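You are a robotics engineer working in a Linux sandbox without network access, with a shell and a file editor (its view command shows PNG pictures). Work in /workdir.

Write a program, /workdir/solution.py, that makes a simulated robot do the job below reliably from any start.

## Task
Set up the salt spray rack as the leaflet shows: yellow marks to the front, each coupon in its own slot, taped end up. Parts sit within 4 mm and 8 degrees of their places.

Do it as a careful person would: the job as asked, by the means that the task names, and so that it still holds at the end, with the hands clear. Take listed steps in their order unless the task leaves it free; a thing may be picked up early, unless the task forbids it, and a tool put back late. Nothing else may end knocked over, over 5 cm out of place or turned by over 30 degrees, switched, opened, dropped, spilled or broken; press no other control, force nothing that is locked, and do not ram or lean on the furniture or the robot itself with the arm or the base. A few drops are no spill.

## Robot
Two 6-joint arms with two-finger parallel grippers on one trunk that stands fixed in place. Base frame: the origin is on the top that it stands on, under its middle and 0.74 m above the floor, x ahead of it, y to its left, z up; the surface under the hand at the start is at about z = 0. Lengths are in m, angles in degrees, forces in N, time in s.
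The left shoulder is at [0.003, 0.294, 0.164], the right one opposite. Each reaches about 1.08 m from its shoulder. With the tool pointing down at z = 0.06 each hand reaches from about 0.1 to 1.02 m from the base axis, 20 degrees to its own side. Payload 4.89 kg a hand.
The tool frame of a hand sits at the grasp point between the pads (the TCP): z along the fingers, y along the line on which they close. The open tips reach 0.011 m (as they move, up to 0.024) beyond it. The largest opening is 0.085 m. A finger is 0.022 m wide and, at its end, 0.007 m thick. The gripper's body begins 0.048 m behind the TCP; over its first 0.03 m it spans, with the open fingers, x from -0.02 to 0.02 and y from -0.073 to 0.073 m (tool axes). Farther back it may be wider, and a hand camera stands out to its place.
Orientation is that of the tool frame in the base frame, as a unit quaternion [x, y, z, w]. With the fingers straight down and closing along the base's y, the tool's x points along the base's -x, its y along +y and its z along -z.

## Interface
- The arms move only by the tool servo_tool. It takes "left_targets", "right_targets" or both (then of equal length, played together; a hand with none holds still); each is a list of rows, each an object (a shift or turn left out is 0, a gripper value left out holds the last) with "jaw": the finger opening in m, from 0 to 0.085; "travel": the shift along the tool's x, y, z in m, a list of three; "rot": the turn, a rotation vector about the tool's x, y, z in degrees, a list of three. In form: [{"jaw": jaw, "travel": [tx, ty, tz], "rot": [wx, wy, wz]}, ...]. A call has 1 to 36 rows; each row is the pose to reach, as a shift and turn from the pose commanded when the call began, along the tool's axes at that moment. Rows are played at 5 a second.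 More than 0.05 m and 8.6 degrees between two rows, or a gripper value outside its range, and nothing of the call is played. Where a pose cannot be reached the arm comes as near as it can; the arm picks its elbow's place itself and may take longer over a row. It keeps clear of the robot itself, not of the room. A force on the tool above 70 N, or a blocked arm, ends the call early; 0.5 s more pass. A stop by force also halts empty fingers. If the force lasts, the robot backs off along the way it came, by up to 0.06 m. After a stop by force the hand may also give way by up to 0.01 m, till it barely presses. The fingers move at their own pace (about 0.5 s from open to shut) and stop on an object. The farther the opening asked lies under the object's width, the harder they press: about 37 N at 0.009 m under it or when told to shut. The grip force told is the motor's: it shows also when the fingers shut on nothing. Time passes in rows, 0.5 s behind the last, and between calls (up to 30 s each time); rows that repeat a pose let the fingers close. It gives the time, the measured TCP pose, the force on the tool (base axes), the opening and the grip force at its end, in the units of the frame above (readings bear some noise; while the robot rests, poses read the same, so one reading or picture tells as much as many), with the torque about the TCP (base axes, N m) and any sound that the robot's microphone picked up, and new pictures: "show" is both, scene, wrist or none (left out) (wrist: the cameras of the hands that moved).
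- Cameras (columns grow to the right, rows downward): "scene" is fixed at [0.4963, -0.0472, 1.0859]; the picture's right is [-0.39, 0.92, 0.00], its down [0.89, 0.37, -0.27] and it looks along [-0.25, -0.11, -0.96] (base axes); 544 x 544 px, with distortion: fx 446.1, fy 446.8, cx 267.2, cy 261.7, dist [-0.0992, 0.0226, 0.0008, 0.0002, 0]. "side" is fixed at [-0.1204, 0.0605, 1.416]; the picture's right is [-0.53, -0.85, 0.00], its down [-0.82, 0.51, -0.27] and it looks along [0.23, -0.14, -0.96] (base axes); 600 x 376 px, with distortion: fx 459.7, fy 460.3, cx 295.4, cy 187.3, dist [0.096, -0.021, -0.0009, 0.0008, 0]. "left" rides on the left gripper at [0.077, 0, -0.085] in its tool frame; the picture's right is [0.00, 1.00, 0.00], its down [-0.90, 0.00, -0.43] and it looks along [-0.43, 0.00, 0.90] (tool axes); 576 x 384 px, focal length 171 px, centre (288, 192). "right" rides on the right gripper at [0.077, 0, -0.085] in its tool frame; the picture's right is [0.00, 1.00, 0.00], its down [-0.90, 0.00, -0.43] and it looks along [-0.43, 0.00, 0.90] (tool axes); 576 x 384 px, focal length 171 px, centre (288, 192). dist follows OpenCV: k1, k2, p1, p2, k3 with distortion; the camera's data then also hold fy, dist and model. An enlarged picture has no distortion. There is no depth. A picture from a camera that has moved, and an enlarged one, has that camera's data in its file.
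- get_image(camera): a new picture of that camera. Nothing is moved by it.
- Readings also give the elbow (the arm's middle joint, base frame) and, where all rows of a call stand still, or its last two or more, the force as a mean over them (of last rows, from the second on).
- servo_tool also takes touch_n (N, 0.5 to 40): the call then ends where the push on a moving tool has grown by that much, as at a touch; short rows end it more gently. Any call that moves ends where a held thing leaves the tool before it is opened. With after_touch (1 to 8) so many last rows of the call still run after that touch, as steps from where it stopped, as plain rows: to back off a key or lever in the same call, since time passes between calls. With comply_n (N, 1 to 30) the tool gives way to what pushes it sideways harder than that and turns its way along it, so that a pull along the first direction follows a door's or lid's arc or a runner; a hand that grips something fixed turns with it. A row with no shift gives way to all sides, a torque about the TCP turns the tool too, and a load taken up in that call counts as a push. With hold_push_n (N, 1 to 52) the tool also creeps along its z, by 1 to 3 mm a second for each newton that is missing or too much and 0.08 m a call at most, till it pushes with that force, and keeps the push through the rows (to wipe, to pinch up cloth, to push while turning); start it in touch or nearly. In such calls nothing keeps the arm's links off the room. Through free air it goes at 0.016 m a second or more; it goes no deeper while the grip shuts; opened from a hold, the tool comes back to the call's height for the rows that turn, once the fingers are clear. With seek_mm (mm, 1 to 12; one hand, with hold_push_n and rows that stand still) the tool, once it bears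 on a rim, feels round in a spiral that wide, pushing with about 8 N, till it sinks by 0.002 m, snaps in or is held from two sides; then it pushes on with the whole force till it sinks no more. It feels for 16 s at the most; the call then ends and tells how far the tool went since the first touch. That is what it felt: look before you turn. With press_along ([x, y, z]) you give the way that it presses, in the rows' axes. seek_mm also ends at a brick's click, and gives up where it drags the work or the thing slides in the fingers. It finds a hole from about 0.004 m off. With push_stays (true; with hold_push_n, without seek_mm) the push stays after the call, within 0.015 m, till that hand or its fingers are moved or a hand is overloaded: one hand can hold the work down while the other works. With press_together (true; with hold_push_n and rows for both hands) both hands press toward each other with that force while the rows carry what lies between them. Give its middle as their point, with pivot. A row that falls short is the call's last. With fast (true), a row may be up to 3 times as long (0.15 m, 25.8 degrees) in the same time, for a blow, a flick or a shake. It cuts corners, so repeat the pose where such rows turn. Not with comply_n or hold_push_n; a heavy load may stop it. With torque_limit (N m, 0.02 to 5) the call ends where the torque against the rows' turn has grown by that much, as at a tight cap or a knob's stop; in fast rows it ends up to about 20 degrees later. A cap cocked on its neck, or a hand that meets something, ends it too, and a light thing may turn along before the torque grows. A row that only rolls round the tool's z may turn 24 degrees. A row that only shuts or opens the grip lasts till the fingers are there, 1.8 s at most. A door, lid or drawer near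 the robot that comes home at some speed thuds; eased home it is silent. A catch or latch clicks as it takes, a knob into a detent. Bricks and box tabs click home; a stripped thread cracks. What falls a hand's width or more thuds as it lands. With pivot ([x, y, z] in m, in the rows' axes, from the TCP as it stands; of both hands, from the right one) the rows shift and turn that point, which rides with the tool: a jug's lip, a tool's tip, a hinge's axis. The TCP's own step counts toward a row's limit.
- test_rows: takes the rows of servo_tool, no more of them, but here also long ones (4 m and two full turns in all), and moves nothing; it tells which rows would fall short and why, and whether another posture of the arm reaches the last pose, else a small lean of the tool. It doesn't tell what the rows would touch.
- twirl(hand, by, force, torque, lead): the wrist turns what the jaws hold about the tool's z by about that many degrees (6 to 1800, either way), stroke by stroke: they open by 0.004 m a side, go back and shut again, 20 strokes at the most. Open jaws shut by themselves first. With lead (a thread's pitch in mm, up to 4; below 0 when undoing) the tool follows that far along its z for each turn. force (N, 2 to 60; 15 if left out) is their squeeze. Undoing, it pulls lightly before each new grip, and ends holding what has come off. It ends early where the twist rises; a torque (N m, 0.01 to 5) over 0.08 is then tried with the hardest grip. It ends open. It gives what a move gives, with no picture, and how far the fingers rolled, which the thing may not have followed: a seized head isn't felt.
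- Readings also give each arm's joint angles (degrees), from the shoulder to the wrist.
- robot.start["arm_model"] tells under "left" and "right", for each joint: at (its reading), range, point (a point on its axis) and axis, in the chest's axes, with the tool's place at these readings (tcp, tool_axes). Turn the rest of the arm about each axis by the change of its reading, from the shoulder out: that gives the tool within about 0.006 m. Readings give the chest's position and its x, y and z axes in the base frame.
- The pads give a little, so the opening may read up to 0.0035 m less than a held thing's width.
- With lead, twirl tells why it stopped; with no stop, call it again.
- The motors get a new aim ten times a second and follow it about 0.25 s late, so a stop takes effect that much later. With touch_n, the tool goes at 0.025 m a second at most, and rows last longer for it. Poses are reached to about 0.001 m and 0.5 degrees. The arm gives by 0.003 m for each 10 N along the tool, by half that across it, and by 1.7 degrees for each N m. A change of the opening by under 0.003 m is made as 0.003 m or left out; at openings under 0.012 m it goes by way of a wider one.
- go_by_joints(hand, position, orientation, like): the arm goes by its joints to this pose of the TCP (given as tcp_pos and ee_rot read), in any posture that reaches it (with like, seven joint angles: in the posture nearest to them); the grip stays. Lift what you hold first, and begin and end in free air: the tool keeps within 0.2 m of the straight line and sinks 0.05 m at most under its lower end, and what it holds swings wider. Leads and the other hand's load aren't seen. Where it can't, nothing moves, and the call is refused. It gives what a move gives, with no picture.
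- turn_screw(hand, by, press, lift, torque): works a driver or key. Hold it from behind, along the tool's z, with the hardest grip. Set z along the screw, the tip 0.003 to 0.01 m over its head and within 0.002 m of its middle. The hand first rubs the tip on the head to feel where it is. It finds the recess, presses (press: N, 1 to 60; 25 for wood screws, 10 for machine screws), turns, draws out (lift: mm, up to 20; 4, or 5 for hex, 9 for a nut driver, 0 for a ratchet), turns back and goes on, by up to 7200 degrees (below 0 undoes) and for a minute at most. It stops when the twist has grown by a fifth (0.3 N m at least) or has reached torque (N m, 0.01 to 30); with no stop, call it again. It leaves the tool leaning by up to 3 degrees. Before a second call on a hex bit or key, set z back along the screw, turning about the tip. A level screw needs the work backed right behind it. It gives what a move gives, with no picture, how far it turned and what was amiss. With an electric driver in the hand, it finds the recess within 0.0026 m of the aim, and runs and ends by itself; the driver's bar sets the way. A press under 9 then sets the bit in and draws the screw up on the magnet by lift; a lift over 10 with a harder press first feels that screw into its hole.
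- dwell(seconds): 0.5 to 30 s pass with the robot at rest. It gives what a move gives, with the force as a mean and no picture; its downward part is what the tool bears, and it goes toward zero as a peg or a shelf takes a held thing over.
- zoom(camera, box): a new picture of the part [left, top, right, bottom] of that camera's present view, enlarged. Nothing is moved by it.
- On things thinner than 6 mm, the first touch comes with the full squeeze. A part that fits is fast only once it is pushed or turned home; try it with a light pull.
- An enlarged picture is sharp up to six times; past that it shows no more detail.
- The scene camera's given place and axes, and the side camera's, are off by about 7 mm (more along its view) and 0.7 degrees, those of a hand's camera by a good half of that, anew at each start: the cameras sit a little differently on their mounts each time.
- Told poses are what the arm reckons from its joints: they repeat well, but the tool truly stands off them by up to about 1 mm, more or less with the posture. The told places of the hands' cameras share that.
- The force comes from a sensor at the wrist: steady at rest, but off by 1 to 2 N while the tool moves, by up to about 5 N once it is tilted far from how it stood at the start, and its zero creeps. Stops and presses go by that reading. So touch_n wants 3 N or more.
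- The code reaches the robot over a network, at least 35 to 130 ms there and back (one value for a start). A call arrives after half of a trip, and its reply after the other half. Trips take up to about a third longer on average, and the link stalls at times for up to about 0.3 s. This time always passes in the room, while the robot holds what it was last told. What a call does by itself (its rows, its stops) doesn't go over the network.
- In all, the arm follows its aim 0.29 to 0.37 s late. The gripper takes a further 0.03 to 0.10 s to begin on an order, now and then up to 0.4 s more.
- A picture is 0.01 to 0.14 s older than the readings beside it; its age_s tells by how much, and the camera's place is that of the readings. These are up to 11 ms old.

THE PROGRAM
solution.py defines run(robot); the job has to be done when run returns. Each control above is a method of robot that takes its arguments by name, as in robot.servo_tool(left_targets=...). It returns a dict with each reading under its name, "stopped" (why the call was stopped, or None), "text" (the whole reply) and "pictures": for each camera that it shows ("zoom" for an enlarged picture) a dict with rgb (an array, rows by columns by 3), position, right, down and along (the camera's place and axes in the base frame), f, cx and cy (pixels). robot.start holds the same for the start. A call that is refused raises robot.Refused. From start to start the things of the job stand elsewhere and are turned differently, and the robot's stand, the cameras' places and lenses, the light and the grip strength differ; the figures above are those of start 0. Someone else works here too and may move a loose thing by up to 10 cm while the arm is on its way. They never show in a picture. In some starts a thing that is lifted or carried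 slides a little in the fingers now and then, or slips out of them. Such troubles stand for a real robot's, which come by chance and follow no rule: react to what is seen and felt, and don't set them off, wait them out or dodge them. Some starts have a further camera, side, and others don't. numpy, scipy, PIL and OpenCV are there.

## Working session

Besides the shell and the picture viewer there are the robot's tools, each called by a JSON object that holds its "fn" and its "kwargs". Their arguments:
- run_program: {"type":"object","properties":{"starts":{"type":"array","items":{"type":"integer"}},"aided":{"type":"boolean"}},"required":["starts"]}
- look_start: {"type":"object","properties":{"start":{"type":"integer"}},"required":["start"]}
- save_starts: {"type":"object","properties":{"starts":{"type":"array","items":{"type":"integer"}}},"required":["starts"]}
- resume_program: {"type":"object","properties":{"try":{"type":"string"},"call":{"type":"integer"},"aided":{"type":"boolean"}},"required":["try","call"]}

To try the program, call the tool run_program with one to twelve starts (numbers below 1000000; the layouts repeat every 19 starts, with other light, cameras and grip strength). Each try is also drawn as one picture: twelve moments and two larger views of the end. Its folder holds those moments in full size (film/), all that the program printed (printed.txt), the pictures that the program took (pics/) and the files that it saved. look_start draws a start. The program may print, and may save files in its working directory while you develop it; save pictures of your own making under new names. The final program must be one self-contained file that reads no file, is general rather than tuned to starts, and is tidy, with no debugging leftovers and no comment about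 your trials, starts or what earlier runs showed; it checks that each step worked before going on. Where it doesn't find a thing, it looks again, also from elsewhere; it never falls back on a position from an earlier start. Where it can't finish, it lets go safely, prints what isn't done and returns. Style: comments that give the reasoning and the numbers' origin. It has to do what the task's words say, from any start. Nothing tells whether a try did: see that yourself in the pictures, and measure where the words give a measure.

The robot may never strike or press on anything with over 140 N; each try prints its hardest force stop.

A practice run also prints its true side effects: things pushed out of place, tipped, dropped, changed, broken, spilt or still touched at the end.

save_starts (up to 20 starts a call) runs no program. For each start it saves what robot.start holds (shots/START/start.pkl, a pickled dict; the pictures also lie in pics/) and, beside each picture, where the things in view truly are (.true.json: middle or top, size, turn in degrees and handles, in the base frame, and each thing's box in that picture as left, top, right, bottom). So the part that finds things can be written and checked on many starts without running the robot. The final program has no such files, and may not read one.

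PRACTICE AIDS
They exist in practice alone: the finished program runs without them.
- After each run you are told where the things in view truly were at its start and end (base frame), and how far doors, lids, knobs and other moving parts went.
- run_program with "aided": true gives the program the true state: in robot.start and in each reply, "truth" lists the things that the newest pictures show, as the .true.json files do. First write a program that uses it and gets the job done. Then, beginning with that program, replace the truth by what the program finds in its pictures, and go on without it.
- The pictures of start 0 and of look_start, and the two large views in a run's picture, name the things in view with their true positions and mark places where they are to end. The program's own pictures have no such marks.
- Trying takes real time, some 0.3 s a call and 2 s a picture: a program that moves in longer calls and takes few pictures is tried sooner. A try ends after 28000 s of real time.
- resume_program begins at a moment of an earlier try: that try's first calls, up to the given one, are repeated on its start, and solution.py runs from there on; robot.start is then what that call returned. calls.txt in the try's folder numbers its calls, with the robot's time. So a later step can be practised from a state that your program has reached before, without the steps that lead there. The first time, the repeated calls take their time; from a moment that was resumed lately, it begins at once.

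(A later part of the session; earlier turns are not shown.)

View /workdir/v/a.png

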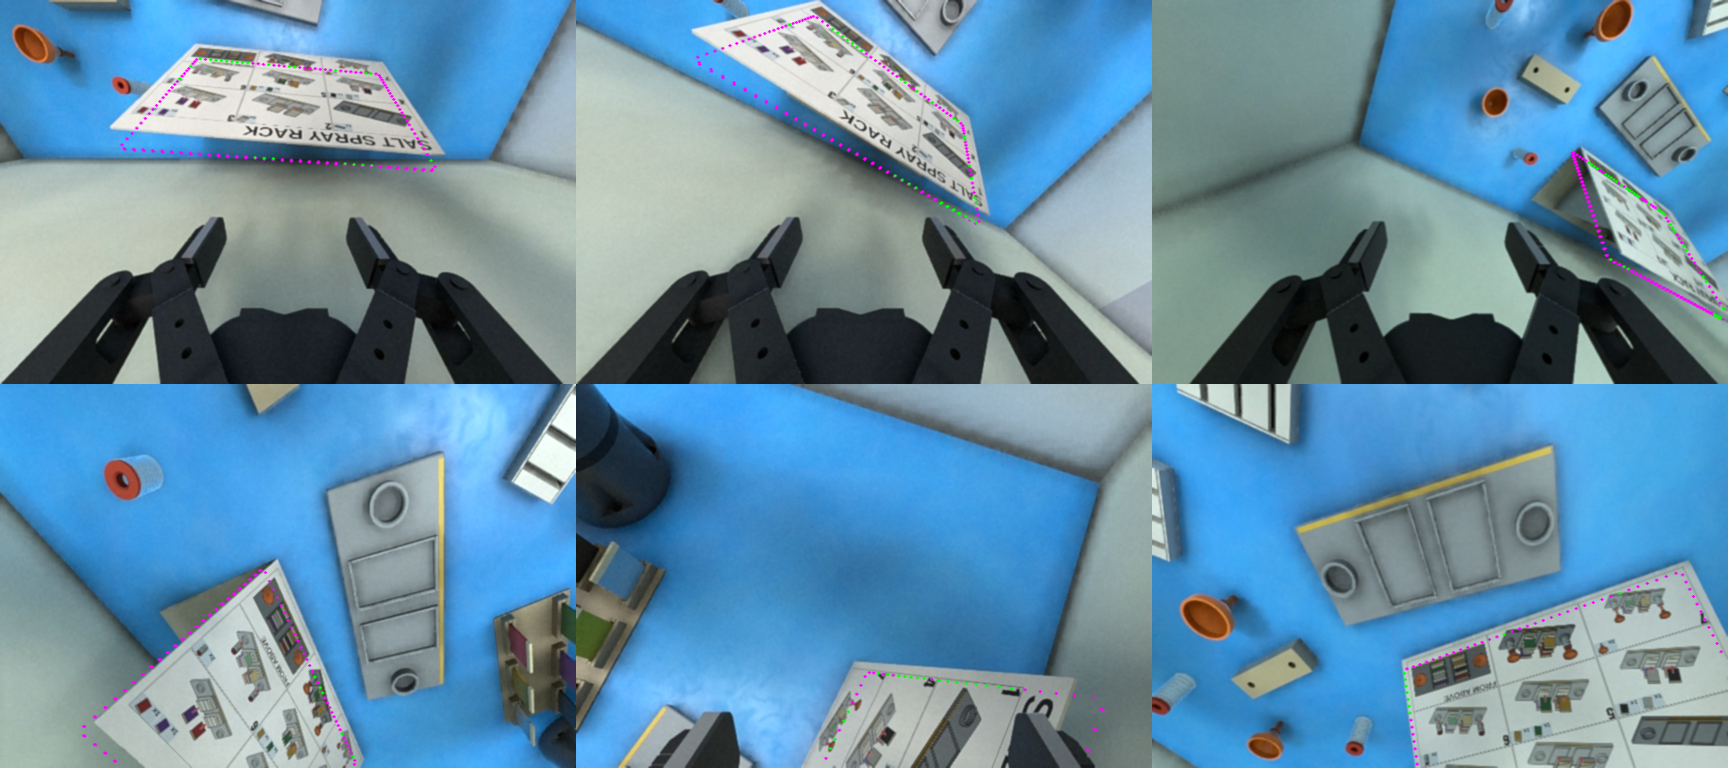

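```bash
cd /workdir && cat > lg.sh <<'E'
#!/bin/bash
# lg.sh run from to: the log without routine lines
grep -v "refit -> .* ok" runs/$1/log.txt | sed 's/\[[0-9]*, [0-9]*, [0-9]*, [0-9]*, [0-9]*[0-9, ]*\]/[..]/' | awk -v a=${2:-0} -v b=${3:-99999} '$1+0>=a && $1+0<=b && $1 ~ /^[0-9]/' | cut -c1-${W:-150}
E
chmod +x lg.sh; ./lg.sh 016_start2 762 960; echo; ./lg.sh 016_start9 | grep -v "held\|judge\|put \|insert" | head -90
```

```text
 762.2   insert True short by 5.6 call 423
 765.0   judge True [0.2 0.8 0.2] 0.3
 765.0  put -> filled 
 765.0  pick black right cost 5.8 g37 w4 lean 15/25  call 426
 787.2   held 0.60 [150]  [ 0.5  0.5 -0.3] [-0.7  0.3 -1.7]  [-0.2 -0.4  0.2] true tilt 0 yaw -90
 787.2  put black  call 443
 804.9   held 0.49 [151] SLID [-7.2  1.3 15.3] [ -0.7 -13.9   0. ]  [ -5.3  -9.9 -12.4] true tilt 20 yaw 77
 812.2   held 0.63 [153] SLID [ 4.1 -0.2 -0.6] [-0.1  2.1 -0.4]  [ -4.4  -2.7 -14.1] true tilt 25 yaw 72
 819.3   insert True short by 16.9 call 457
 819.3   held 0.51 [154] SLID [ 3.8 -0.3 -3.8] [ 0.6  4.  -0.1]  [ -2.6   0.6 -11. ] true tilt 24 yaw 72
 824.6   held 0.55 [155]  [-0.1  0.3  0.6] [-0.7  0.8 -0.4]  [ -2.2  -0.8 -10.9] true tilt 21 yaw 74
 831.3   insert True short by 18.2 call 467
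 831.3   held 0.49 [156]  [-2.7  0.2  0.9] [ 0.5 -1.3  0.4]  [ -3.3  -3.6 -11.6] true tilt 22 yaw 74
 836.6   held 0.45 [157] SLID [ 6.3  0.  -7.7] [-0.7  3.9 -0.7]  [ 0.4  3.3 -5.4] true tilt 22 yaw 73
 843.0   insert True short by 23.3 call 477
 843.0   held 0.50 [158] SLID [ -1.7  -0.6 -12.5] [0.6 2.2 0.6]  [5.2 3.2 6.5] true tilt 21 yaw 74
 849.6   held 0.40 [159] SLID [-1.3  0.2  4.1] [-0.1  1.   0. ]  [3.5 1.3 2.8] true tilt 21 yaw 76
 856.8   insert True short by 30.3 call 487
 856.8   held 0.50 [160]  [-0.3 -0.7  0. ] [ 0.3 -0.2  0.9]  [2.3 2.  3.5] true tilt 21 yaw 76
 863.1   held 0.44 [161] SLID [-8.5  1.3 19.2] [ -0.4 -16.5  -0.7]  [ -5.  -10.6 -13. ] true tilt 21 yaw 77
 873.7   insert True short by 8.7 call 497
 876.6   judge False [-4.1  3.1 -4.9] 3.7
 876.6   inspect black
 887.7    find -> black True 0.54 [163, 164, 165] [334, 33, 63] tilt 56 yaw 52 ERR [ 0.6 -0.3  0.2] true tilt 56 yaw 51 
 887.7   inspect -> True [334, 33, 63] tilt 56 yaw 52 ERR [ 0.6 -0.2  0.3] true tilt 56 yaw 51 [3s]
 887.7  put -> NOT FILLED [15s]
 887.7  pick black left cost 7.1 g46 w50 lean 52/40  call 507
 919.1   insert False short by 0.6 call 525
 921.6   TROUBLE the jaws did not shut on the black as they should
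 921.6  recover call 527
 926.0  search black call 529
 938.1   find -> black True 0.25 [169, 170, 171] [548, 189, 12] tilt 83 yaw -88 ERR [214.4 156.3 -50.7] true tilt 56 yaw 51 
 938.1   inspect black
 956.2    find -> black True 0.16 [172, 173, 174] [548, 194, 10] tilt 79 yaw -91 ERR [213.6 161.  -53. ] true tilt 56 yaw 51 
 956.2    refit -> black FAILED 0.22 [172, 173, 174] [548, 194, 10] tilt 79 yaw -91 ERR [213.6 161.  -53. ] true tilt 56 yaw 51 
 956.2   inspect -> False [548, 194, 10] tilt 79 yaw -91 ERR [213.6 161.  -53. ] true tilt 56 yaw 51 

   0.0  survey 
  26.4   find -> stand True 0.16 [..] [217, 329, 10] tilt 0 yaw -79 
  63.8   find -> stand True 0.15 [..] [218, 330, 10] tilt 0 yaw -80 ERR [ 1.7 -1.2 -0.1] true tilt 0 yaw -80 
  63.8   find -> leaflet True 0.19 [..] [616, 148, 132] tilt 0 yaw -106 
  63.8   find -> base True 0.30 [..] [166, 13, 17] tilt 0 yaw 101 ERR [ 2.6  0.1 -0. ] true tilt 0 yaw 101 
  63.8   find -> rest True 0.18 [..] [409, -263, 17] tilt 0 yaw -90 
  63.8   find -> comb True 0.35 [..] [386, -21, 13] tilt 0 yaw 7 ERR [ 3.6 -0.1  0.2] true tilt 0 yaw 7 [2s]
  63.8   find -> comb True 0.30 [..] [264, -388, 13] tilt 0 yaw 56 ERR [-2.7 -3.5  0.2] true tilt 0 yaw 56 
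  63.8   find -> funnel True 0.63 [..] [356, -242, 36] tilt 0 yaw 0 ERR [-0.4  0.1  0. ] true tilt 0 yaw 51 
  63.8   find -> funnel True 0.49 [..] [499, -202, 36] tilt 0 yaw 0 ERR [-0.2  0.4  0. ] true tilt 0 yaw -86 
  63.8   find -> collector True 0.44 [..] [344, -142, 37] tilt 0 yaw 0 ERR [ 0.  -0.4 -0.8] true tilt 0 yaw -38 
  63.8   find -> collector False 0.06 [..]  
 108.3   drive -> NO ROUTE right [ 15.1  14.9  40.1  55.1  90.2 165.3] [135.    0.   50.   50.   90.  165.3] [2s]
 108.3   drive -> NO ROUTE right [ 15.1  14.9  40.1  55.1  90.2 165.3] [150.   15.   40.   55.   90.  165.3] [3s]
 124.6   drive -> NO ROUTE right [ 74.8  -0.2  50.3  50.3  89.7 165. ] [135.   0.  50.  50.  90. 165.] [2s]
 124.6   drive -> NO ROUTE right [ 74.8  -0.2  50.3  50.3  89.7 165. ] [150.  15.  40.  55.  90. 165.] [2s]
 140.0  survey -> table [-0.085, 0.75, -0.635, 0.71] left [-0.5 -0.  -0.8  0.3 -0.1  0.3] right [ 1.  -2.6  5.7  0.4  0.4  0. ]
 140.0  search collector call 63
 190.7   find -> collector True 0.13 [..] [550, 324, 31] tilt 99 yaw 34 ERR [206.4 466.4  -6.5] true tilt 0 yaw -38 [3s]
 190.7   inspect collector
 208.4    GONE ['leaflet'] [40, 41, 42]
 208.4    find -> collector False 0.10 [40, 41, 42]  
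 208.4   inspect -> False [550, 324, 31] tilt 99 yaw 34 ERR [206.4 466.4  -6.5] true tilt 0 yaw -38 
 208.4  search -> False [550, 324, 31] tilt 99 yaw 34 ERR [206.4 466.4  -6.5] true tilt 0 yaw -38 [5s]
 208.4  pick comb right cost 1.6 g0 w58 lean 0/0  call 95
 254.7  search leaflet call 124
 263.5   find -> leaflet True 0.22 [51, 52, 53] [652, 117, 132] tilt 0 yaw -80 ERR [ 34.  -37.7  -0.6] true tilt 0 yaw -99 
 263.5   inspect leaflet
 279.5    find -> leaflet False 0.13 [54, 55, 56]  
 279.5   inspect -> False [652, 117, 132] tilt 0 yaw -80 ERR [ 34.  -37.7  -0.6] true tilt 0 yaw -99 
 313.1   find -> leaflet True 0.63 [..] [598, 158, 132] tilt 0 yaw -99 
 313.1   inspect leaflet
 332.6    find -> leaflet True 0.51 [69, 70, 71] [598, 158, 132] tilt 0 yaw -99 ERR [-19.9   3.1  -0.6] true tilt 0 yaw -99 
 332.6   inspect -> True [598, 158, 132] tilt 0 yaw -99 ERR [-19.9   3.1  -0.6] true tilt 0 yaw -99 
 332.6  search -> True [598, 158, 132] tilt 0 yaw -99 ERR [-19.9   3.1  -0.6] true tilt 0 yaw -99 [6s]
 332.6  search collector call 169
 348.3   find -> collector True 0.17 [72, 73, 74] [766, 444, 37] tilt 0 yaw 0 ERR [422.2 586.4  -0.8] true tilt 0 yaw -38 
 348.3   inspect collector
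 363.8    find -> collector False 0.04 [75, 76, 77]  
 363.8   inspect -> False [766, 444, 37] tilt 0 yaw 0 ERR [422.2 586.4  -0.8] true tilt 0 yaw -38 
 426.5   find -> collector True 0.62 [..] [114, -306, 38] tilt 1 yaw -0 ERR [-0.4  0.1  0.5] true tilt 0 yaw 139 [4s]
 426.5   inspect collector
 446.5    find -> collector True 0.59 [90, 91, 92] [114, -306, 38] tilt 0 yaw -0 ERR [-0.2  0.   0.1] true tilt 0 yaw 139 
 446.5   inspect -> True [114, -306, 38] tilt 0 yaw -0 ERR [-0.2  0.   0.1] true tilt 0 yaw 139 
 446.5  search -> True [114, -306, 38] tilt 0 yaw -0 ERR [-0.2  0.   0.1] true tilt 0 yaw 139 [10s]
 446.5  pick comb left cost 2.2 g0 w58 lean 0/0  call 222
 498.4  pick red left cost 1.1 g1 w50 lean 10/10  call 252
 544.9  pick purple right cost 2.0 g3 w50 lean 20/0  call 284
 611.6  pick nickel right cost 0.9 g0 w50 lean 0/20  call 321
 661.2  pick black left cost 7.5 g57 w50 lean 45/25  call 353
 696.3   TROUBLE the jaws did not shut on the black as they should
 696.3  recover call 373
 701.1  search black call 375
 712.1   find -> black True 0.55 [128, 129, 130] [167, 405, 47] tilt 1 yaw -79 ERR [-0.8 -0.4  4.9] true tilt 0 yaw -80 
 712.1   inspect black
 727.0    find -> black True 0.73 [131, 132, 133] [168, 405, 41] tilt 0 yaw -80 ERR [-0.3 -0.2 -0.6] true tilt 0 yaw -80 
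 727.0   inspect -> True [168, 405, 41] tilt 0 yaw -80 ERR [-0.3 -0.2 -0.6] true tilt 0 yaw -80 [2s]
 727.0  search -> True [168, 405, 41] tilt 0 yaw -80 ERR [-0.3 -0.2 -0.6] true tilt 0 yaw -80 [5s]
 727.0  pick black left cost 7.9 g56 w50 lean 45/25  call 388
 755.8   TROUBLE the jaws did not shut on the black as they should
 755.8  recover call 405
 760.6  search black call 407
 776.9   find -> black True 0.66 [137, 138, 139] [168, 404, 42] tilt 0 yaw 100 ERR [-0.2 -0.6 -0.3] true tilt 0 yaw -80 
 776.9   inspect black
 799.9    find -> black True 0.66 [140, 141, 142] [168, 405, 42] tilt 0 yaw -80 ERR [-0.4 -0.5 -0.4] true tilt 0 yaw -80 
 799.9   inspect -> True [168, 405, 42] tilt 0 yaw -80 ERR [-0.4 -0.5 -0.4] true tilt 0 yaw -80 [2s]
 799.9  search -> True [168, 405, 42] tilt 0 yaw -80 ERR [-0.4 -0.5 -0.4] true tilt 0 yaw -80 [5s]
 799.9  pick black left cost 9.2 g57 w50 lean 45/25  call 422
 824.3   TROUBLE the jaws did not shut on the black as they should
 824.3  recover call 438
 829.1  search black call 440
 839.8   find -> black True 0.59 [146, 147, 148] [169, 405, 42] tilt 2 yaw -80 ERR [ 0.4 -0.1 -0.2] true tilt 2 yaw -80 
 839.8   inspect black
 854.9    find -> black True 0.72 [149, 150, 151] [169, 405, 42] tilt 2 yaw -80 ERR [ 0.3  0.2 -0.3] true tilt 2 yaw -80 
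 854.9   inspect -> True [169, 405, 42] tilt 2 yaw -80 ERR [ 0.3  0.2 -0.3] true tilt 2 yaw -80 [2s]
 854.9  search -> True [169, 405, 42] tilt 2 yaw -80 ERR [ 0.3  0.2 -0.3] true tilt 2 yaw -80 [5s]
 854.9  pick black left cost 9.5 g29 w50 lean 62/40  call 453
 902.7  pick green right cost 0.6 g0 w50 lean 0/20  call 483
 950.4  pick brass right cost 0.8 g0 w50 lean 0/20  call 514
 995.2  pick collector right cost 0.3 g0 w32 lean 0/0  call 545
1042.1  pick collector right cost 2.7 g3 w32 lean 30/30  call 576
1109.5  pick funnel right cost 0.4 g0 w56 lean 0/0  call 611
1154.6  pick funnel right cost 0.5 g0 w56 lean 0/0  call 642
1202.3  check 
1225.0  check -> True lost [] [3s]
1229.7  END calls 685 pics 212 cpu 129 real 992
```

```bash
cd /workdir && ./lg.sh 016_start14 | grep -v "held 0.[0-9]* \[[0-9]*\]  \|judge True\|put -> filled\|insert True short by [567]\|inspect -> True\|search -> True\| put [a-z]*  call\| inspect [a-z]*$" | cut -c1-135 | head -120
```

```text
   0.0  survey 
  32.9   find -> stand False 0.12 [..]  
  71.8   find -> stand False 0.11 [..]  
  71.8   find -> leaflet True 0.16 [..] [587, 93, 132] tilt 0 yaw -105 
  71.8   find -> base True 0.23 [..] [151, 189, 17] tilt 0 yaw 4 ERR [-0.9  2.7  0. ] true tilt 0 yaw 4 [2s]
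  71.8   find -> rest True 0.19 [..] [247, 453, 17] tilt 0 yaw -84 ERR [-20.3 655.    0. ] true tilt 0 yaw -85 
  71.8   find -> comb True 0.22 [..] [384, -70, 13] tilt 0 yaw 44 ERR [ 4.7 -1.4  0.2] true tilt 0 yaw 45 [2s]
  71.8   find -> comb False 0.12 [..]  
  71.8   find -> funnel True 0.51 [..] [313, -255, 36] tilt 0 yaw 0 ERR [0.1 0.4 0. ] true tilt 0 yaw -74 
  71.8   find -> funnel True 0.47 [..] [307, -402, 36] tilt 0 yaw 0 ERR [ 0.8 -0.1  0. ] true tilt 0 yaw 114 
  71.8   find -> collector True 0.42 [..] [418, -235, 37] tilt 0 yaw 0 ERR [ 0.2  0.  -0.8] true tilt 0 yaw -55 [2s]
  71.8   find -> collector True 0.40 [..] [233, -9, 37] tilt 0 yaw 0 ERR [ 0.4 -0.5 -0.8] true tilt 0 yaw -62 [2s]
 120.2  survey -> table [-0.14, 0.695, -0.58, 0.76] left [ 1.8 -1.4  7.5 -0.6  0.1 -0.1] right [ 2.7 -2.4 -4.4 -0.1  0.3 -0.2]
 120.2  search stand call 57
 155.9   find -> stand True 0.16 [..] [258, 450, 10] tilt 0 yaw -84 ERR [10.6  1.7 -0.1] true tilt 0 yaw -84 
 180.7    find -> stand True 0.18 [38, 39, 40] [247, 448, 10] tilt 0 yaw 96 ERR [-0.1  0.3 -0.1] true tilt 0 yaw -84 
 180.7  search comb call 90
 221.1   find -> comb True 0.54 [..] [150, -162, 13] tilt 0 yaw -87 ERR [0.6 0.5 0.1] true tilt 0 yaw -86 [3s]
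 238.1    find -> comb True 0.57 [53, 54, 55] [149, -162, 13] tilt 0 yaw -86 ERR [0.4 0.4 0.2] true tilt 0 yaw -86 
 238.1  search red call 122
 285.9   find -> red True 0.40 [..] [290, 370, 43] tilt 0 yaw 96 ERR [-0.   0.4  0.6] true tilt 0 yaw -84 [3s]
 310.9    find -> red True 0.56 [68, 69, 70] [289, 370, 41] tilt 0 yaw 96 ERR [-0.7  0.1 -0.7] true tilt 0 yaw -84 
 310.9  search purple call 157
 360.1   find -> purple True 0.53 [..] [214, 445, 41] tilt 1 yaw -84 ERR [ 0.9 -0.  -0.9] true tilt 0 yaw -84 [4s]
 389.8    find -> purple True 0.59 [83, 84, 85] [213, 445, 41] tilt 0 yaw -84 ERR [ 0.1 -0.2 -0.9] true tilt 0 yaw -84 
 389.8  search black call 200
 445.1   find -> black True 0.54 [..] [205, 526, 41] tilt 0 yaw -85 ERR [ 0.2  0.4 -0.6] true tilt 0 yaw -84 [4s]
 476.3    GONE ['rest'] [98, 99, 100]
 476.3    find -> black True 0.60 [98, 99, 100] [204, 527, 42] tilt 0 yaw -84 ERR [-0.6  0.6 -0.5] true tilt 0 yaw -84 
 476.3  search nickel call 245
 523.2   find -> nickel True 0.44 [..] [273, 534, 42] tilt 0 yaw 96 ERR [-0.1  1.1  0.4] true tilt 0 yaw -84 [3s]
 555.7    find -> nickel True 0.61 [113, 114, 115] [272, 533, 42] tilt 0 yaw -84 ERR [-0.9  0.4 -0.5] true tilt 0 yaw -84 
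 555.7  search brass call 285
 600.0   find -> brass True 0.32 [..] [280, 448, 45] tilt 9 yaw 97 ERR [-1.4 -4.2  2.9] true tilt 0 yaw -84 [4s]
 619.4    find -> brass True 0.57 [128, 129, 130] [281, 452, 42] tilt 0 yaw 96 ERR [0.4 0.  0.1] true tilt 0 yaw -84 
 619.4  search green call 320
 667.3   find -> green True 0.44 [..] [223, 364, 41] tilt 1 yaw 96 ERR [ 0.6  0.7 -0.9] true tilt 0 yaw -84 [4s]
 682.1    find -> green True 0.64 [143, 144, 145] [222, 363, 42] tilt 0 yaw -84 ERR [ 0.5  0.4 -0.1] true tilt 0 yaw -84 
 682.1  pick comb right cost 1.8 g1 w58 lean 0/0  call 352
 732.9  search rest call 384
 744.7   find -> rest True 0.21 [154, 155, 156] [249, 452, 17] tilt 0 yaw -84 
 757.4    find -> rest True 0.21 [157, 158, 159] [249, 451, 17] tilt 0 yaw -84 
 757.4  pick comb left cost 2.0 g2 w58 lean 15/15  call 399
 814.3  pick purple right cost 1.0 g1 w50 lean 10/10  call 435
 864.4   insert True short by 4.7 call 464
 867.3  pick red right cost 1.3 g3 w50 lean 20/0  call 467
 914.9  pick nickel right cost 6.5 g43 w4 lean 30/36  call 497
 966.9  pick black right cost 7.9 g37 w4 lean 15/25  call 531
1008.2   held 0.51 [196] SLID [-9.9 -0.4  9.7] [ 0.2 -6.1 -0.1]  [-12.1  -2.5  -6.3] true tilt 20 yaw 5
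1019.9   insert True short by 17.9 call 564
1019.9   held 0.51 [199] SLID [ 4.1  0.2 -3.6] [-0.3  2.5 -0.3]  [-8.7 -1.9 -5.5] true tilt 21 yaw 6
1027.1   held 0.49 [200] SLID [-2.7 -0.8  2.6] [ 0.3 -1.7  1.7]  [-11.5  -2.3  -8.5] true tilt 21 yaw 5
1034.1   insert True short by 19.0 call 574
1034.1   held 0.50 [201] SLID [ 3.8 -0.  -3.6] [0.3 2.3 0.1]  [-6.9 -1.  -4.9] true tilt 20 yaw 7
1041.0   held 0.44 [202] SLID [ 7.8  0.4 -7.8] [-0.   4.4  0.1]  [1.9 1.8 0.3] true tilt 21 yaw 7
1048.6   insert True short by 27.8 call 584
1055.2   held 0.50 [204] SLID [-8.5 -0.4  8.4] [ 0.2 -4.9 -0.1]  [-9.1 -0.9 -5.4] true tilt 20 yaw 5
1062.1   insert True short by 21.9 call 594
1068.8   held 0.46 [206] SLID [ 5.3  0.7 -5.2] [-0.4  3.3 -0.2]  [-0.5  0.2 -0.6] true tilt 21 yaw 7
1081.6  pick green right cost 0.4 g0 w50 lean 0/20  call 607
1121.7   insert True short by 4.8 call 633
1124.8  pick brass right cost 1.1 g2 w50 lean 10/10  call 636
1181.5   insert True short by 4.7 call 667
1184.7   refit -> comb FAILED 0.13 [223] [107, 183, 31] tilt 0 yaw 4 ERR [ 0.5 -0.9  0.1] true tilt 0 yaw 4 
1184.7  pick collector right cost 0.4 g0 w32 lean 0/0  call 670
1227.9  pick collector left cost 0.9 g0 w32 lean 0/0  call 700
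1274.0  pick funnel right cost 0.8 g0 w56 lean 0/0  call 727
1321.1  pick funnel left cost 1.1 g0 w56 lean 0/0  call 758
1338.0   GONE ['funnel'] [248]
1338.0   refit -> funnel FAILED 0.00 [249] [307, -402, 36] tilt 0 yaw 0 ERR [ 99.9 -48.2  19. ] true tilt 68 yaw 95 
1338.0  pick -> REPLAN 
1338.0  search funnel call 767
1357.2   find -> funnel True 0.20 [250, 251, 252] [227, -364, 56] tilt 167 yaw 24 ERR [ 21.  -10.1  38.5] true tilt 68 yaw 99 
1368.1    find -> funnel True 0.16 [253, 254, 255] [217, -369, 36] tilt 171 yaw -0 ERR [ 11.4 -14.8  19.4] true tilt 68 yaw 99 
1368.1    refit -> funnel FAILED 0.15 [253, 254, 255] [217, -369, 36] tilt 171 yaw -0 ERR [ 11.4 -14.8  19.4] true tilt 68 yaw 99 
1368.1   inspect -> False [217, -369, 36] tilt 171 yaw -0 ERR [ 11.4 -14.8  19.4] true tilt 68 yaw 99 
1409.2   find -> funnel True 0.20 [..] [226, -361, 57] tilt 159 yaw 26 ERR [20.2 -7.  39.8] true tilt 68 yaw 99 [4s]
1424.5    find -> funnel True 0.16 [268, 269, 270] [230, -369, 48] tilt 161 yaw -94 ERR [ 23.8 -15.2  31.2] true tilt 68 yaw 99 
1424.5    refit -> funnel FAILED 0.15 [268, 269, 270] [230, -369, 48] tilt 161 yaw -94 ERR [ 23.8 -15.2  31.2] true tilt 68 yaw 99 
1424.5   inspect -> False [230, -369, 48] tilt 161 yaw -94 ERR [ 23.8 -15.2  31.2] true tilt 68 yaw 99 
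1424.5  search -> False [230, -369, 48] tilt 161 yaw -94 ERR [ 23.8 -15.2  31.2] true tilt 68 yaw 99 [11s]
1424.5  TROUBLE there is no funnel that can be taken
1424.5  recover call 814
1430.3  search funnel call 816
1440.2   find -> funnel True 0.24 [271, 272, 273] [233, -370, 49] tilt 163 yaw -104 ERR [ 27.5 -16.   31.9] true tilt 68 yaw 99 
1452.1    find -> funnel True 0.14 [274, 275, 276] [221, -364, 38] tilt 176 yaw -0 ERR [ 14.9 -10.   21.4] true tilt 68 yaw 99 
1452.1    refit -> funnel FAILED 0.14 [274, 275, 276] [221, -364, 38] tilt 176 yaw -0 ERR [ 14.9 -10.   21.4] true tilt 68 yaw 99 
1452.1   inspect -> False [221, -364, 38] tilt 176 yaw -0 ERR [ 14.9 -10.   21.4] true tilt 68 yaw 99 
1492.7   find -> funnel True 0.17 [..] [225, -365, 56] tilt 164 yaw 47 ERR [ 18.8 -10.9  39.4] true tilt 68 yaw 99 [4s]
1510.8    find -> funnel True 0.18 [289, 290, 291] [221, -362, 45] tilt 165 yaw 30 ERR [15.1 -7.8 28.4] true tilt 68 yaw 99 
1510.8    refit -> funnel FAILED 0.17 [289, 290, 291] [221, -362, 45] tilt 165 yaw 30 ERR [15.1 -7.8 28.4] true tilt 68 yaw 99 
1510.8   inspect -> False [221, -362, 45] tilt 165 yaw 30 ERR [15.1 -7.8 28.4] true tilt 68 yaw 99 
1510.8  search -> False [221, -362, 45] tilt 165 yaw 30 ERR [15.1 -7.8 28.4] true tilt 68 yaw 99 [11s]
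1510.8  TROUBLE there is no funnel that can be taken
1510.8  recover call 860
1516.3  search funnel call 862
1536.0   find -> funnel True 0.18 [292, 293, 294] [228, -360, 47] tilt 157 yaw -28 ERR [22.  -6.2 30.1] true tilt 68 yaw 99 
1551.4    find -> funnel True 0.17 [295, 296, 297] [226, -363, 44] tilt 168 yaw -54 ERR [19.9 -8.5 26.5] true tilt 68 yaw 99 
1551.4    refit -> funnel FAILED 0.16 [295, 296, 297] [226, -363, 44] tilt 168 yaw -54 ERR [19.9 -8.5 26.5] true tilt 68 yaw 99 
1551.4   inspect -> False [226, -363, 44] tilt 168 yaw -54 ERR [19.9 -8.5 26.5] true tilt 68 yaw 99 
1598.0   find -> funnel True 0.19 [..] [224, -365, 34] tilt 155 yaw -65 ERR [ 18.  -10.9  16.7] true tilt 68 yaw 99 [4s]
1614.4    find -> funnel True 0.15 [310, 311, 312] [226, -362, 36] tilt 154 yaw -65 ERR [19.6 -8.  19. ] true tilt 68 yaw 99 
1614.4    refit -> funnel FAILED 0.15 [310, 311, 312] [226, -362, 36] tilt 154 yaw -65 ERR [19.6 -8.  19. ] true tilt 68 yaw 99 
1614.4   inspect -> False [226, -362, 36] tilt 154 yaw -65 ERR [19.6 -8.  19. ] true tilt 68 yaw 99 
1614.4  search -> False [226, -362, 36] tilt 154 yaw -65 ERR [19.6 -8.  19. ] true tilt 68 yaw 99 [11s]
1614.4  TROUBLE there is no funnel that can be taken
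1614.4  recover call 909
1619.7  search funnel call 911
1634.8   find -> funnel True 0.17 [313, 314, 315] [232, -358, 52] tilt 155 yaw -23 ERR [26.1 -4.5 35.5] true tilt 68 yaw 99 
1644.5    find -> funnel True 0.16 [316, 317, 318] [226, -362, 44] tilt 169 yaw -1 ERR [19.9 -8.  26.6] true tilt 68 yaw 99 
1644.5    refit -> funnel FAILED 0.15 [316, 317, 318] [226, -362, 44] tilt 169 yaw -1 ERR [19.9 -8.  26.6] true tilt 68 yaw 99 
1644.5   inspect -> False [226, -362, 44] tilt 169 yaw -1 ERR [19.9 -8.  26.6] true tilt 68 yaw 99 
1691.0   find -> funnel True 0.20 [..] [239, -364, 51] tilt 154 yaw -61 ERR [ 32.8 -10.4  33.6] true tilt 68 yaw 99 [4s]
1706.1    find -> funnel True 0.54 [331, 332, 333] [206, -354, 17] tilt 68 yaw 57 ERR [ 0.2 -0.2  0.4] true tilt 68 yaw 99 
1706.1  pick funnel left cost 3.4 g6 w56 lean 23/45  call 956
1744.0   refit -> collector FAILED 0.00 [339, 340] [27, 178, 55] tilt 0 yaw 0 ERR [-0.3  0.5 -0.8] true tilt 0 yaw -64 
1744.0   TROUBLE the collector is not where it was
1744.0  recover call 977
1744.0   put funnel ASIDE call 978
1782.9     find -> funnel True 0.51 [346, 347, 348] [261, -20, 18] tilt 68 yaw 0 ERR [0.6 0.4 1.1] true tilt 68 yaw 42 
```

```bash
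cd /workdir && for r in 16 6; do ./lg.sh 016_start$r | grep -v "held 0.[0-9]* \[[0-9]*\]  \|judge True\|put -> filled\|insert True short by [567]\|inspect -> True\|search -> True\| put [a-z]*  call\| inspect [a-z]*$" | cut -c1-135 | head -100; echo; done
```

```text
   0.0  survey 
  34.7   find -> stand True 0.15 [..] [175, 207, 10] tilt 0 yaw 111 
  82.5   find -> stand False 0.13 [..]  [3s]
  82.5   find -> leaflet True 0.31 [..] [571, -52, 132] tilt 0 yaw -83 [2s]
  82.5   find -> base True 0.22 [..] [362, -49, 17] tilt 0 yaw -85 ERR [-3.  -0.8  0. ] true tilt 0 yaw -86 
  82.5   find -> rest True 0.18 [..] [194, 168, 17] tilt 0 yaw 99 ERR [-216.2  528.5    0. ] true tilt 0 yaw -90 
  82.5   find -> comb True 0.23 [..] [286, -344, 13] tilt 0 yaw -167 ERR [-2.5 -0.3  0.2] true tilt 0 yaw -166 
  82.5   find -> comb True 0.20 [..] [82, -111, 13] tilt 0 yaw -143 ERR [4.3 5.8 0.2] true tilt 0 yaw -142 
  82.5   find -> funnel True 0.65 [..] [403, -566, 36] tilt 0 yaw 0 ERR [ 0.5 -0.6 -0. ] true tilt 0 yaw 163 
  82.5   find -> funnel True 0.55 [..] [508, -451, 36] tilt 0 yaw 0 ERR [ 0.8 -0.6  0. ] true tilt 0 yaw -8 
  82.5   find -> collector True 0.51 [..] [185, -416, 37] tilt 0 yaw 0 ERR [ 0.8 -0.3 -0.8] true tilt 0 yaw 0 
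  82.5   find -> collector False 0.06 [..]  
 122.7  survey -> table [-0.085, 0.745, -0.74, 0.605] left [ 0.5  2.7 -8.1 -0.2  0.4 -0.3] right [-1.6 -3.9  2.8  0.6  0.   0.3]
 122.7  search stand call 55
 137.4   GONE ['rest'] [26, 27, 28]
 137.4   find -> stand False 0.13 [26, 27, 28]  
 183.0   find -> stand True 0.18 [..] [172, 208, 10] tilt 0 yaw 111 ERR [-0.1 -1.1 -0.1] true tilt 0 yaw -69 
 198.5    find -> stand True 0.26 [41, 42, 43] [172, 208, 10] tilt 0 yaw 111 ERR [-0.1 -0.7 -0.1] true tilt 0 yaw -69 
 198.5  search rest call 94
 203.1   drive -> NO ROUTE right [ 73.3  44.8  41.6  66.2  97.7 160.5] [ 74.5  39.5  46.6  65.5 103.5 148.2] 
 229.8   drive -> NO ROUTE right [ -0.2 -20.1  70.1  49.9  89.8 160.3] [ 74.5  39.5  46.6  65.5 103.5 148.2] [3s]
 258.8   find -> rest True 0.26 [44, 45, 46] [191, 162, 17] tilt 0 yaw 111 
 277.9    find -> rest True 0.17 [47, 48, 49] [188, 161, 17] tilt 0 yaw 111 
 277.9  search collector call 127
 291.6   drive -> NO ROUTE right [ 15.2 -19.8  94.8  74.8  90.1   9.3] [-30.   15.   40.   55.   90.    9.3] [2s]
 291.6   drive -> NO ROUTE right [ 15.2 -19.8  94.8  74.8  90.1   9.3] [105.  -20.   70.   50.   90.    9.3] [3s]
 291.6   drive -> NO ROUTE right [ 15.2 -19.8  94.8  74.8  90.1   9.3] [120.  -20.   70.   50.   90.    9.3] [3s]
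 346.8   find -> collector True 0.51 [..] [486, -331, 39] tilt 0 yaw 0 ERR [ 1.2 -0.4  0.5] true tilt 0 yaw -124 [2s]
 364.4    find -> collector True 0.61 [62, 63, 64] [486, -331, 38] tilt 0 yaw 0 ERR [ 0.6  0.1 -0.3] true tilt 0 yaw -124 
 364.4  search red call 166
 378.8   find -> red True 0.66 [65, 66, 67] [233, 143, 42] tilt 0 yaw 110 ERR [ 0.6 -0.6 -0.5] true tilt 0 yaw -69 
 399.5    find -> red True 0.63 [68, 69, 70] [232, 144, 41] tilt 0 yaw 111 ERR [ 0.4 -0.4 -1. ] true tilt 0 yaw -69 
 399.5  search purple call 182
 420.0   find -> purple True 0.59 [71, 72, 73] [140, 196, 41] tilt 0 yaw 111 ERR [-0.2 -0.7 -1.5] true tilt 0 yaw -69 
 428.5    drive -> NO ROUTE right [ 57.3  24.6  86.   96.   74.8 106.2] [ 86.6  29.3  82.3 101.1 123.  108.9] 
 441.9    drive -> NO ROUTE right [ -0.1 -20.1  70.1  50.1  89.9 106.2] [ 86.6  29.3  82.3 101.1 123.  108.9] 
 452.5    find -> purple True 0.69 [74, 75, 76] [139, 196, 41] tilt 0 yaw -69 ERR [-0.6 -0.5 -1.3] true tilt 0 yaw -69 
 452.5  search black call 205
 458.4   drive -> NO ROUTE right [ 58.4  14.   86.3 104.8  79.6 -65.2] [ 81.6  18.2  85.7 109.4 113.9  76.5] 
 471.2   drive -> NO ROUTE right [ -0.3 -19.9  69.8  49.7  89.9 -65.4] [ 81.6  18.2  85.7 109.4 113.9  76.5] 
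 480.6   drive -> NO ROUTE right [  58.2   48.4   30.4   56.3   80.1 -157.8] [ 77.4  45.3  37.3  65.2 107.5 136.2] 
 492.8   drive -> NO ROUTE right [  -0.3  -20.1   69.9   49.9   89.9 -158.2] [ 77.4  45.3  37.3  65.2 107.5 136.2] 
 498.7   find -> black True 0.64 [77, 78, 79] [111, 273, 41] tilt 0 yaw -69 ERR [-0.   0.2 -1.2] true tilt 0 yaw -69 
 522.6    find -> black True 0.75 [80, 81, 82] [111, 273, 41] tilt 0 yaw -69 ERR [-0.2  0.2 -0.7] true tilt 0 yaw -69 
 522.6  search nickel call 232
 541.4   drive -> NO ROUTE right [40.8 13.3 96.6 97.8 55.5 -5.7] [ 86.7  25.9  71.5  89.8 113.4 108.4] 
 553.2   drive -> NO ROUTE right [ -0.1 -20.1  70.1  50.1  90.1  -6.6] [ 86.7  25.9  71.5  89.8 113.4 108.4] 
 559.3   find -> nickel True 0.50 [83, 84, 85] [175, 297, 41] tilt 1 yaw 111 ERR [ 0.2 -0.3 -0.7] true tilt 0 yaw -69 
 573.5    find -> nickel True 0.64 [86, 87, 88] [174, 297, 41] tilt 0 yaw 110 ERR [-1. -0. -1.] true tilt 0 yaw -69 
 573.5  search brass call 255
 594.0   find -> brass True 0.56 [89, 90, 91] [203, 220, 41] tilt 1 yaw 111 ERR [ 0.1 -0.8 -0.6] true tilt 0 yaw -69 
 616.0    find -> brass True 0.63 [92, 93, 94] [203, 220, 41] tilt 0 yaw 111 ERR [ 0.3 -0.6 -0.7] true tilt 0 yaw -69 
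 616.0  search green call 273
 620.1   drive -> NO ROUTE right [ 69.   38.7  59.3  77.9  97.6 160.4] [ 77.6  39.9  44.   73.5  95.1 153.8] 
 620.1   drive -> NO ROUTE right [ 69.   38.7  59.3  77.9  97.6 160.4] [  0.  -20.   70.   50.   90.  160.4] [5s]
 620.1   drive -> NO ROUTE left [ 74.9   0.5  49.2  49.3  89.8 -87.4] [  0.  -20.   70.   50.   90.  -87.4] 
 620.1   drive -> NO ROUTE right [ 69.   38.7  59.3  77.9  97.6 160.4] [  0.  -20.   70.   50.   90.  160.4] [5s]
 630.9   drive -> NO ROUTE right [ 69.   38.7  59.3  77.9  97.6 160.4] [ 77.6  39.9  44.   73.5  95.1 153.8] 
 643.0   drive -> NO ROUTE right [ 54.4  45.2  44.6  65.3  61.8 -29.4] [ 89.7  22.3  80.2 109.  113.7  74.2] 
 657.5   drive -> NO ROUTE right [ -0.1 -20.   70.   49.9  90.  -28.9] [ 89.7  22.3  80.2 109.  113.7  74.2] 
 667.5   drive -> NO ROUTE left [ 14.8 -40.1  90.   49.9  90.  -87.3] [ 75.    0.   50.   50.   90.  -87.3] [3s]
 667.5   drive -> NO ROUTE left [ 14.8 -40.1  90.   49.9  90.  -87.3] [ 60.    0.   50.   50.   90.  -87.3] [3s]
 667.5   drive -> NO ROUTE left [ 14.8 -40.1  90.   49.9  90.  -87.3] [ 45.    0.   50.   50.   90.  -87.3] [3s]
 690.7   find -> green True 0.69 [95, 96, 97] [169, 120, 41] tilt 0 yaw 110 ERR [ 0.  -0.3 -0.8] true tilt 0 yaw -69 
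 709.9    find -> green True 0.68 [98, 99, 100] [169, 119, 41] tilt 0 yaw 111 ERR [-0.4 -0.6 -0.8] true tilt 0 yaw -69 
 709.9  pick comb right cost 1.6 g1 w58 lean 0/0  call 303
 758.6  pick comb left cost 1.8 g0 w58 lean 0/0  call 333
 820.3  pick red right cost 0.5 g0 w50 lean 0/20  call 366
 860.4   held NOT SEEN 0.21 [121]
 860.4   TROUBLE the red is not seen between the fingers
 860.4  recover call 388
 860.4   put red ASIDE call 389
 900.9     find -> red True 0.70 [127, 128, 129] [232, 144, 42] tilt 0 yaw 110 ERR [ 0.5 -0.1 -0.2] true tilt 0 yaw -70 
 907.3  pick purple right cost 0.6 g0 w50 lean 0/20  call 413
 962.0  pick red left cost 0.7 g0 w50 lean 0/20  call 445
1008.0   insert True short by 4.3 call 474
1011.2  pick nickel right cost 1.8 g3 w50 lean 20/0  call 477
1074.0  pick black right cost 5.4 g37 w4 lean 15/25  call 510
1137.3  pick brass right cost 0.5 g0 w50 lean 0/20  call 545
1184.8  pick green right cost 0.5 g0 w50 lean 0/20  call 576
1232.0  pick collector right cost 0.3 g0 w32 lean 0/0  call 608
1277.1  pick collector right cost 2.9 g3 w32 lean 30/30  call 639
1324.9   GONE ['rest'] [191]
1337.1   insert True short by 22.2 call 670
1354.5  search rest call 683
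1368.4   drive -> NO ROUTE right [ 72.3  11.5  88.9 103.6 101.   74.2] [  55.6   33.7   55.8   67.6   78.9 -154.4] 
1395.3   find -> rest True 0.32 [196, 197, 198] [184, 170, 17] tilt 0 yaw 111 
1406.5    drive -> NO ROUTE right [  59.    27.8   77.    85.8   79.3 -151.1] [ 85.7  32.7  80.  101.8 121.9   3.6] 
1419.5    drive -> NO ROUTE right [  -0.5  -20.1   70.1   49.9   89.7 -151.9] [ 85.7  32.7  80.  101.8 121.9   3.6] 
1427.2    find -> rest True 0.23 [199, 200, 201] [181, 172, 17] tilt 0 yaw 110 
1427.2  pick funnel right cost 0.5 g0 w56 lean 0/0  call 714
1472.4  pick funnel right cost 0.9 g0 w56 lean 0/0  call 742
1504.7   GONE ['rest'] [215]
1522.7  search rest call 773
1527.1   drive -> NO ROUTE right [52.5 11.3 89.7 99.4 75.7 39.4] [ 83.4  21.2  78.7  94.7 114.  102.7] 
1538.0   drive -> NO ROUTE right [ -0.2 -20.   70.   49.9  89.9  38.9] [ 83.4  21.2  78.7  94.7 114.  102.7] 
1551.9   find -> rest True 0.24 [218, 219, 220] [185, 162, 17] tilt 0 yaw 111 
1583.6    find -> rest True 0.23 [221, 222, 223] [188, 162, 17] tilt 0 yaw 111 
1583.6  check 
1617.4  check -> True lost [] [3s]

   0.0  survey 
  36.0   find -> stand True 0.16 [..] [302, 353, 10] tilt 0 yaw -56 
  81.0   find -> stand True 0.15 [..] [299, 354, 10] tilt 0 yaw 123 
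  81.0   find -> leaflet True 0.16 [..] [620, -7, 132] tilt 0 yaw -103 
  81.0   find -> base True 0.27 [..] [231, 29, 17] tilt 0 yaw -145 ERR [ 1.8 -5.9  0. ] true tilt 0 yaw -145 
  81.0   find -> rest True 0.15 [..] [409, -265, 17] tilt 0 yaw 96 
  81.0   find -> comb True 0.15 [..] [532, 164, 13] tilt 0 yaw 176 ERR [229.8 499.4   0.2] true tilt 0 yaw -164 
  81.0   find -> comb True 0.25 [..] [306, -339, 13] tilt 0 yaw -164 ERR [ 3.5 -4.5  0.2] true tilt 0 yaw -164 
  81.0   find -> funnel True 0.77 [..] [601, -286, 36] tilt 0 yaw 0 ERR [-0.9  0.3  0. ] true tilt 0 yaw 63 
  81.0   find -> funnel True 0.48 [..] [201, -370, 36] tilt 0 yaw 0 ERR [-1.2 -0.9  0. ] true tilt 0 yaw 103 
  81.0   find -> collector True 0.49 [..] [285, -458, 37] tilt 0 yaw 0 ERR [-1.1 -1.3 -0.8] true tilt 0 yaw -88 
  81.0   find -> collector True 0.47 [..] [228, -228, 37] tilt 0 yaw 0 ERR [-1.4 -1.  -0.8] true tilt 0 yaw 139 
 141.3   drive -> NO ROUTE right [75.3  0.1 49.9 50.  90.2 36.6] [135.    0.   50.   50.   90.   36.6] [3s]
 141.3   drive -> NO ROUTE right [75.3  0.1 49.9 50.  90.2 36.6] [150.   15.   40.   55.   90.   36.6] [3s]
 163.5  survey -> table [-0.09, 0.745, -0.635, 0.715] left [-2.5 -4.1  4.8 -0.1 -0.2  0.4] right [-5.  -3.4  4.1 -0.2 -0.1 -0. ]
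 163.5  pick comb left cost 1.6 g0 w58 lean 0/0  call 73
 173.6   GONE ['comb'] [30]
 173.6   refit -> comb FAILED 0.03 [31] [529, 171, 13] tilt 0 yaw 177 ERR [227.3 506.1   0.2] true tilt 0 yaw -164 
 173.6  pick -> REPLAN 
 173.6  search comb call 77
 185.6   GONE ['leaflet'] [32, 33, 34]
 185.6   find -> comb True 0.15 [32, 33, 34] [262, 59, 27] tilt 6 yaw -148 ERR [187.2 270.1  14.4] true tilt 0 yaw -40 
 198.5    find -> comb False 0.10 [35, 36, 37]  
 198.5    judge False [-2.2  0.  -3.8] 6.7
 198.5   inspect -> False [262, 59, 27] tilt 6 yaw -148 ERR [187.2 270.1  14.4] true tilt 0 yaw -40 
 236.0   find -> comb True 0.64 [..] [74, -211, 13] tilt 0 yaw -40 ERR [-1.4 -0.2  0.2] true tilt 0 yaw -40 [4s]
 251.9    find -> comb True 0.67 [50, 51, 52] [74, -211, 13] tilt 0 yaw -40 ERR [-1.1  0.1  0.4] true tilt 0 yaw -40 
 251.9  pick comb left cost 1.9 g3 w58 lean 15/15  call 120
 304.7  search leaflet call 152
 316.0   find -> leaflet True 0.22 [61, 62, 63] [622, -11, 132] tilt 0 yaw -104 ERR [  5.  -23.6  -0.6] true tilt 0 yaw -92 
 328.7    find -> leaflet True 0.41 [64, 65, 66] [597, 23, 132] tilt 0 yaw -92 ERR [-19.6  10.2  -0.6] true tilt 0 yaw -92 
 328.7  pick comb left cost 2.3 g2 w58 lean 15/15  call 164
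 374.6  pick red left cost 0.7 g0 w50 lean 1/20  call 193
 394.3   held 0.78 [78] SLID [ 0.  -0.5 22.3] [-0.5  1.4 -0.5]  [ 0.2 -0.7 -1.6] true tilt 0 yaw -57
 419.6  pick purple right cost 0.8 g0 w50 lean 0/20  call 223
 484.6  pick black right cost 1.0 g0 w50 lean 0/20  call 261
 535.3  pick nickel right cost 1.2 g0 w50 lean 0/20  call 292
 563.6   held 0.60 [103] SLID [ 0.5 -0.1  6.6] [-0.   0.3  0.3]  [-1.8  0.2 -0.7] true tilt 20 yaw -146
 574.6   insert True short by 4.9 call 314
 577.7  pick green right cost 0.7 g0 w50 lean 2/20  call 317
 621.4   insert True short by 27.5 call 345
 634.8   insert True short by 27.5 call 355
 654.9   refit -> green FAILED 0.19 [118] [181, 25, 58] tilt 23 yaw -145 ERR [-0.2  0.4  0.1] true tilt 23 yaw -145 
 671.8    find -> green True 0.61 [119, 120, 121] [180, 25, 57] tilt 23 yaw 35 ERR [-0.8 -0.3 -0.5] true tilt 23 yaw -145 
 671.8  pick brass right cost 0.8 g0 w50 lean 1/20  call 375
 719.0   judge False [-3.6  5.5 -0.2] 0.7
 736.3    find -> brass True 0.45 [130, 131, 132] [253, 76, 58] tilt 23 yaw -145 ERR [-0.6  0.3 -0.1] true tilt 23 yaw -145 
 736.3  pick collector left cost 0.5 g0 w32 lean 0/0  call 412
 740.6   drive -> NO ROUTE right [  46.4   27.8   76.3   71.7   78.3 -162.3] [ 135.     0.    50.    50.    90.  -162.3] [5s]
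 740.6   drive -> NO ROUTE right [  46.4   27.8   76.3   71.7   78.3 -162.3] [ 150.    15.    40.    55.    90.  -162.3] [5s]
 802.9  pick collector right cost 1.1 g0 w32 lean 0/0  call 446
 849.3   insert True short by 23.1 call 473
 861.3   insert True short by 20.1 call 483
 870.6   insert True short by 23.2 call 491
 886.9   judge False [4.  2.6 0.2] 0.4
 903.9    find -> collector True 0.61 [155, 156, 157] [331, 106, 56] tilt 0 yaw -0 ERR [-1.8 -0.  -0.2] true tilt 0 yaw -6 
 903.9  pick funnel right cost 0.5 g0 w56 lean 0/0  call 513
 939.1   held 0.68 [162] SLID [-0.3  0.1 -3.2] [-0.1 -0.1  0.3]  [-1.1  0.3 -0.3] true tilt 0 yaw 106
 956.6  pick funnel left cost 1.2 g1 w56 lean 15/15  call 545
 958.4   drive -> NO ROUTE right [ 49.7  15.6  97.4 113.4  90.2 -55. ] [135.   0.  50.  50.  90. -55.] [5s]
 958.4   drive -> NO ROUTE right [ 49.7  15.6  97.4 113.4  90.2 -55. ] [150.  15.  40.  55.  90. -55.] [5s]
1022.0   insert True short by 8.0 call 577
1025.1  check 
1038.3  check -> True lost [] [3s]
1042.9  END calls 589 pics 178 cpu 133 real 924
```

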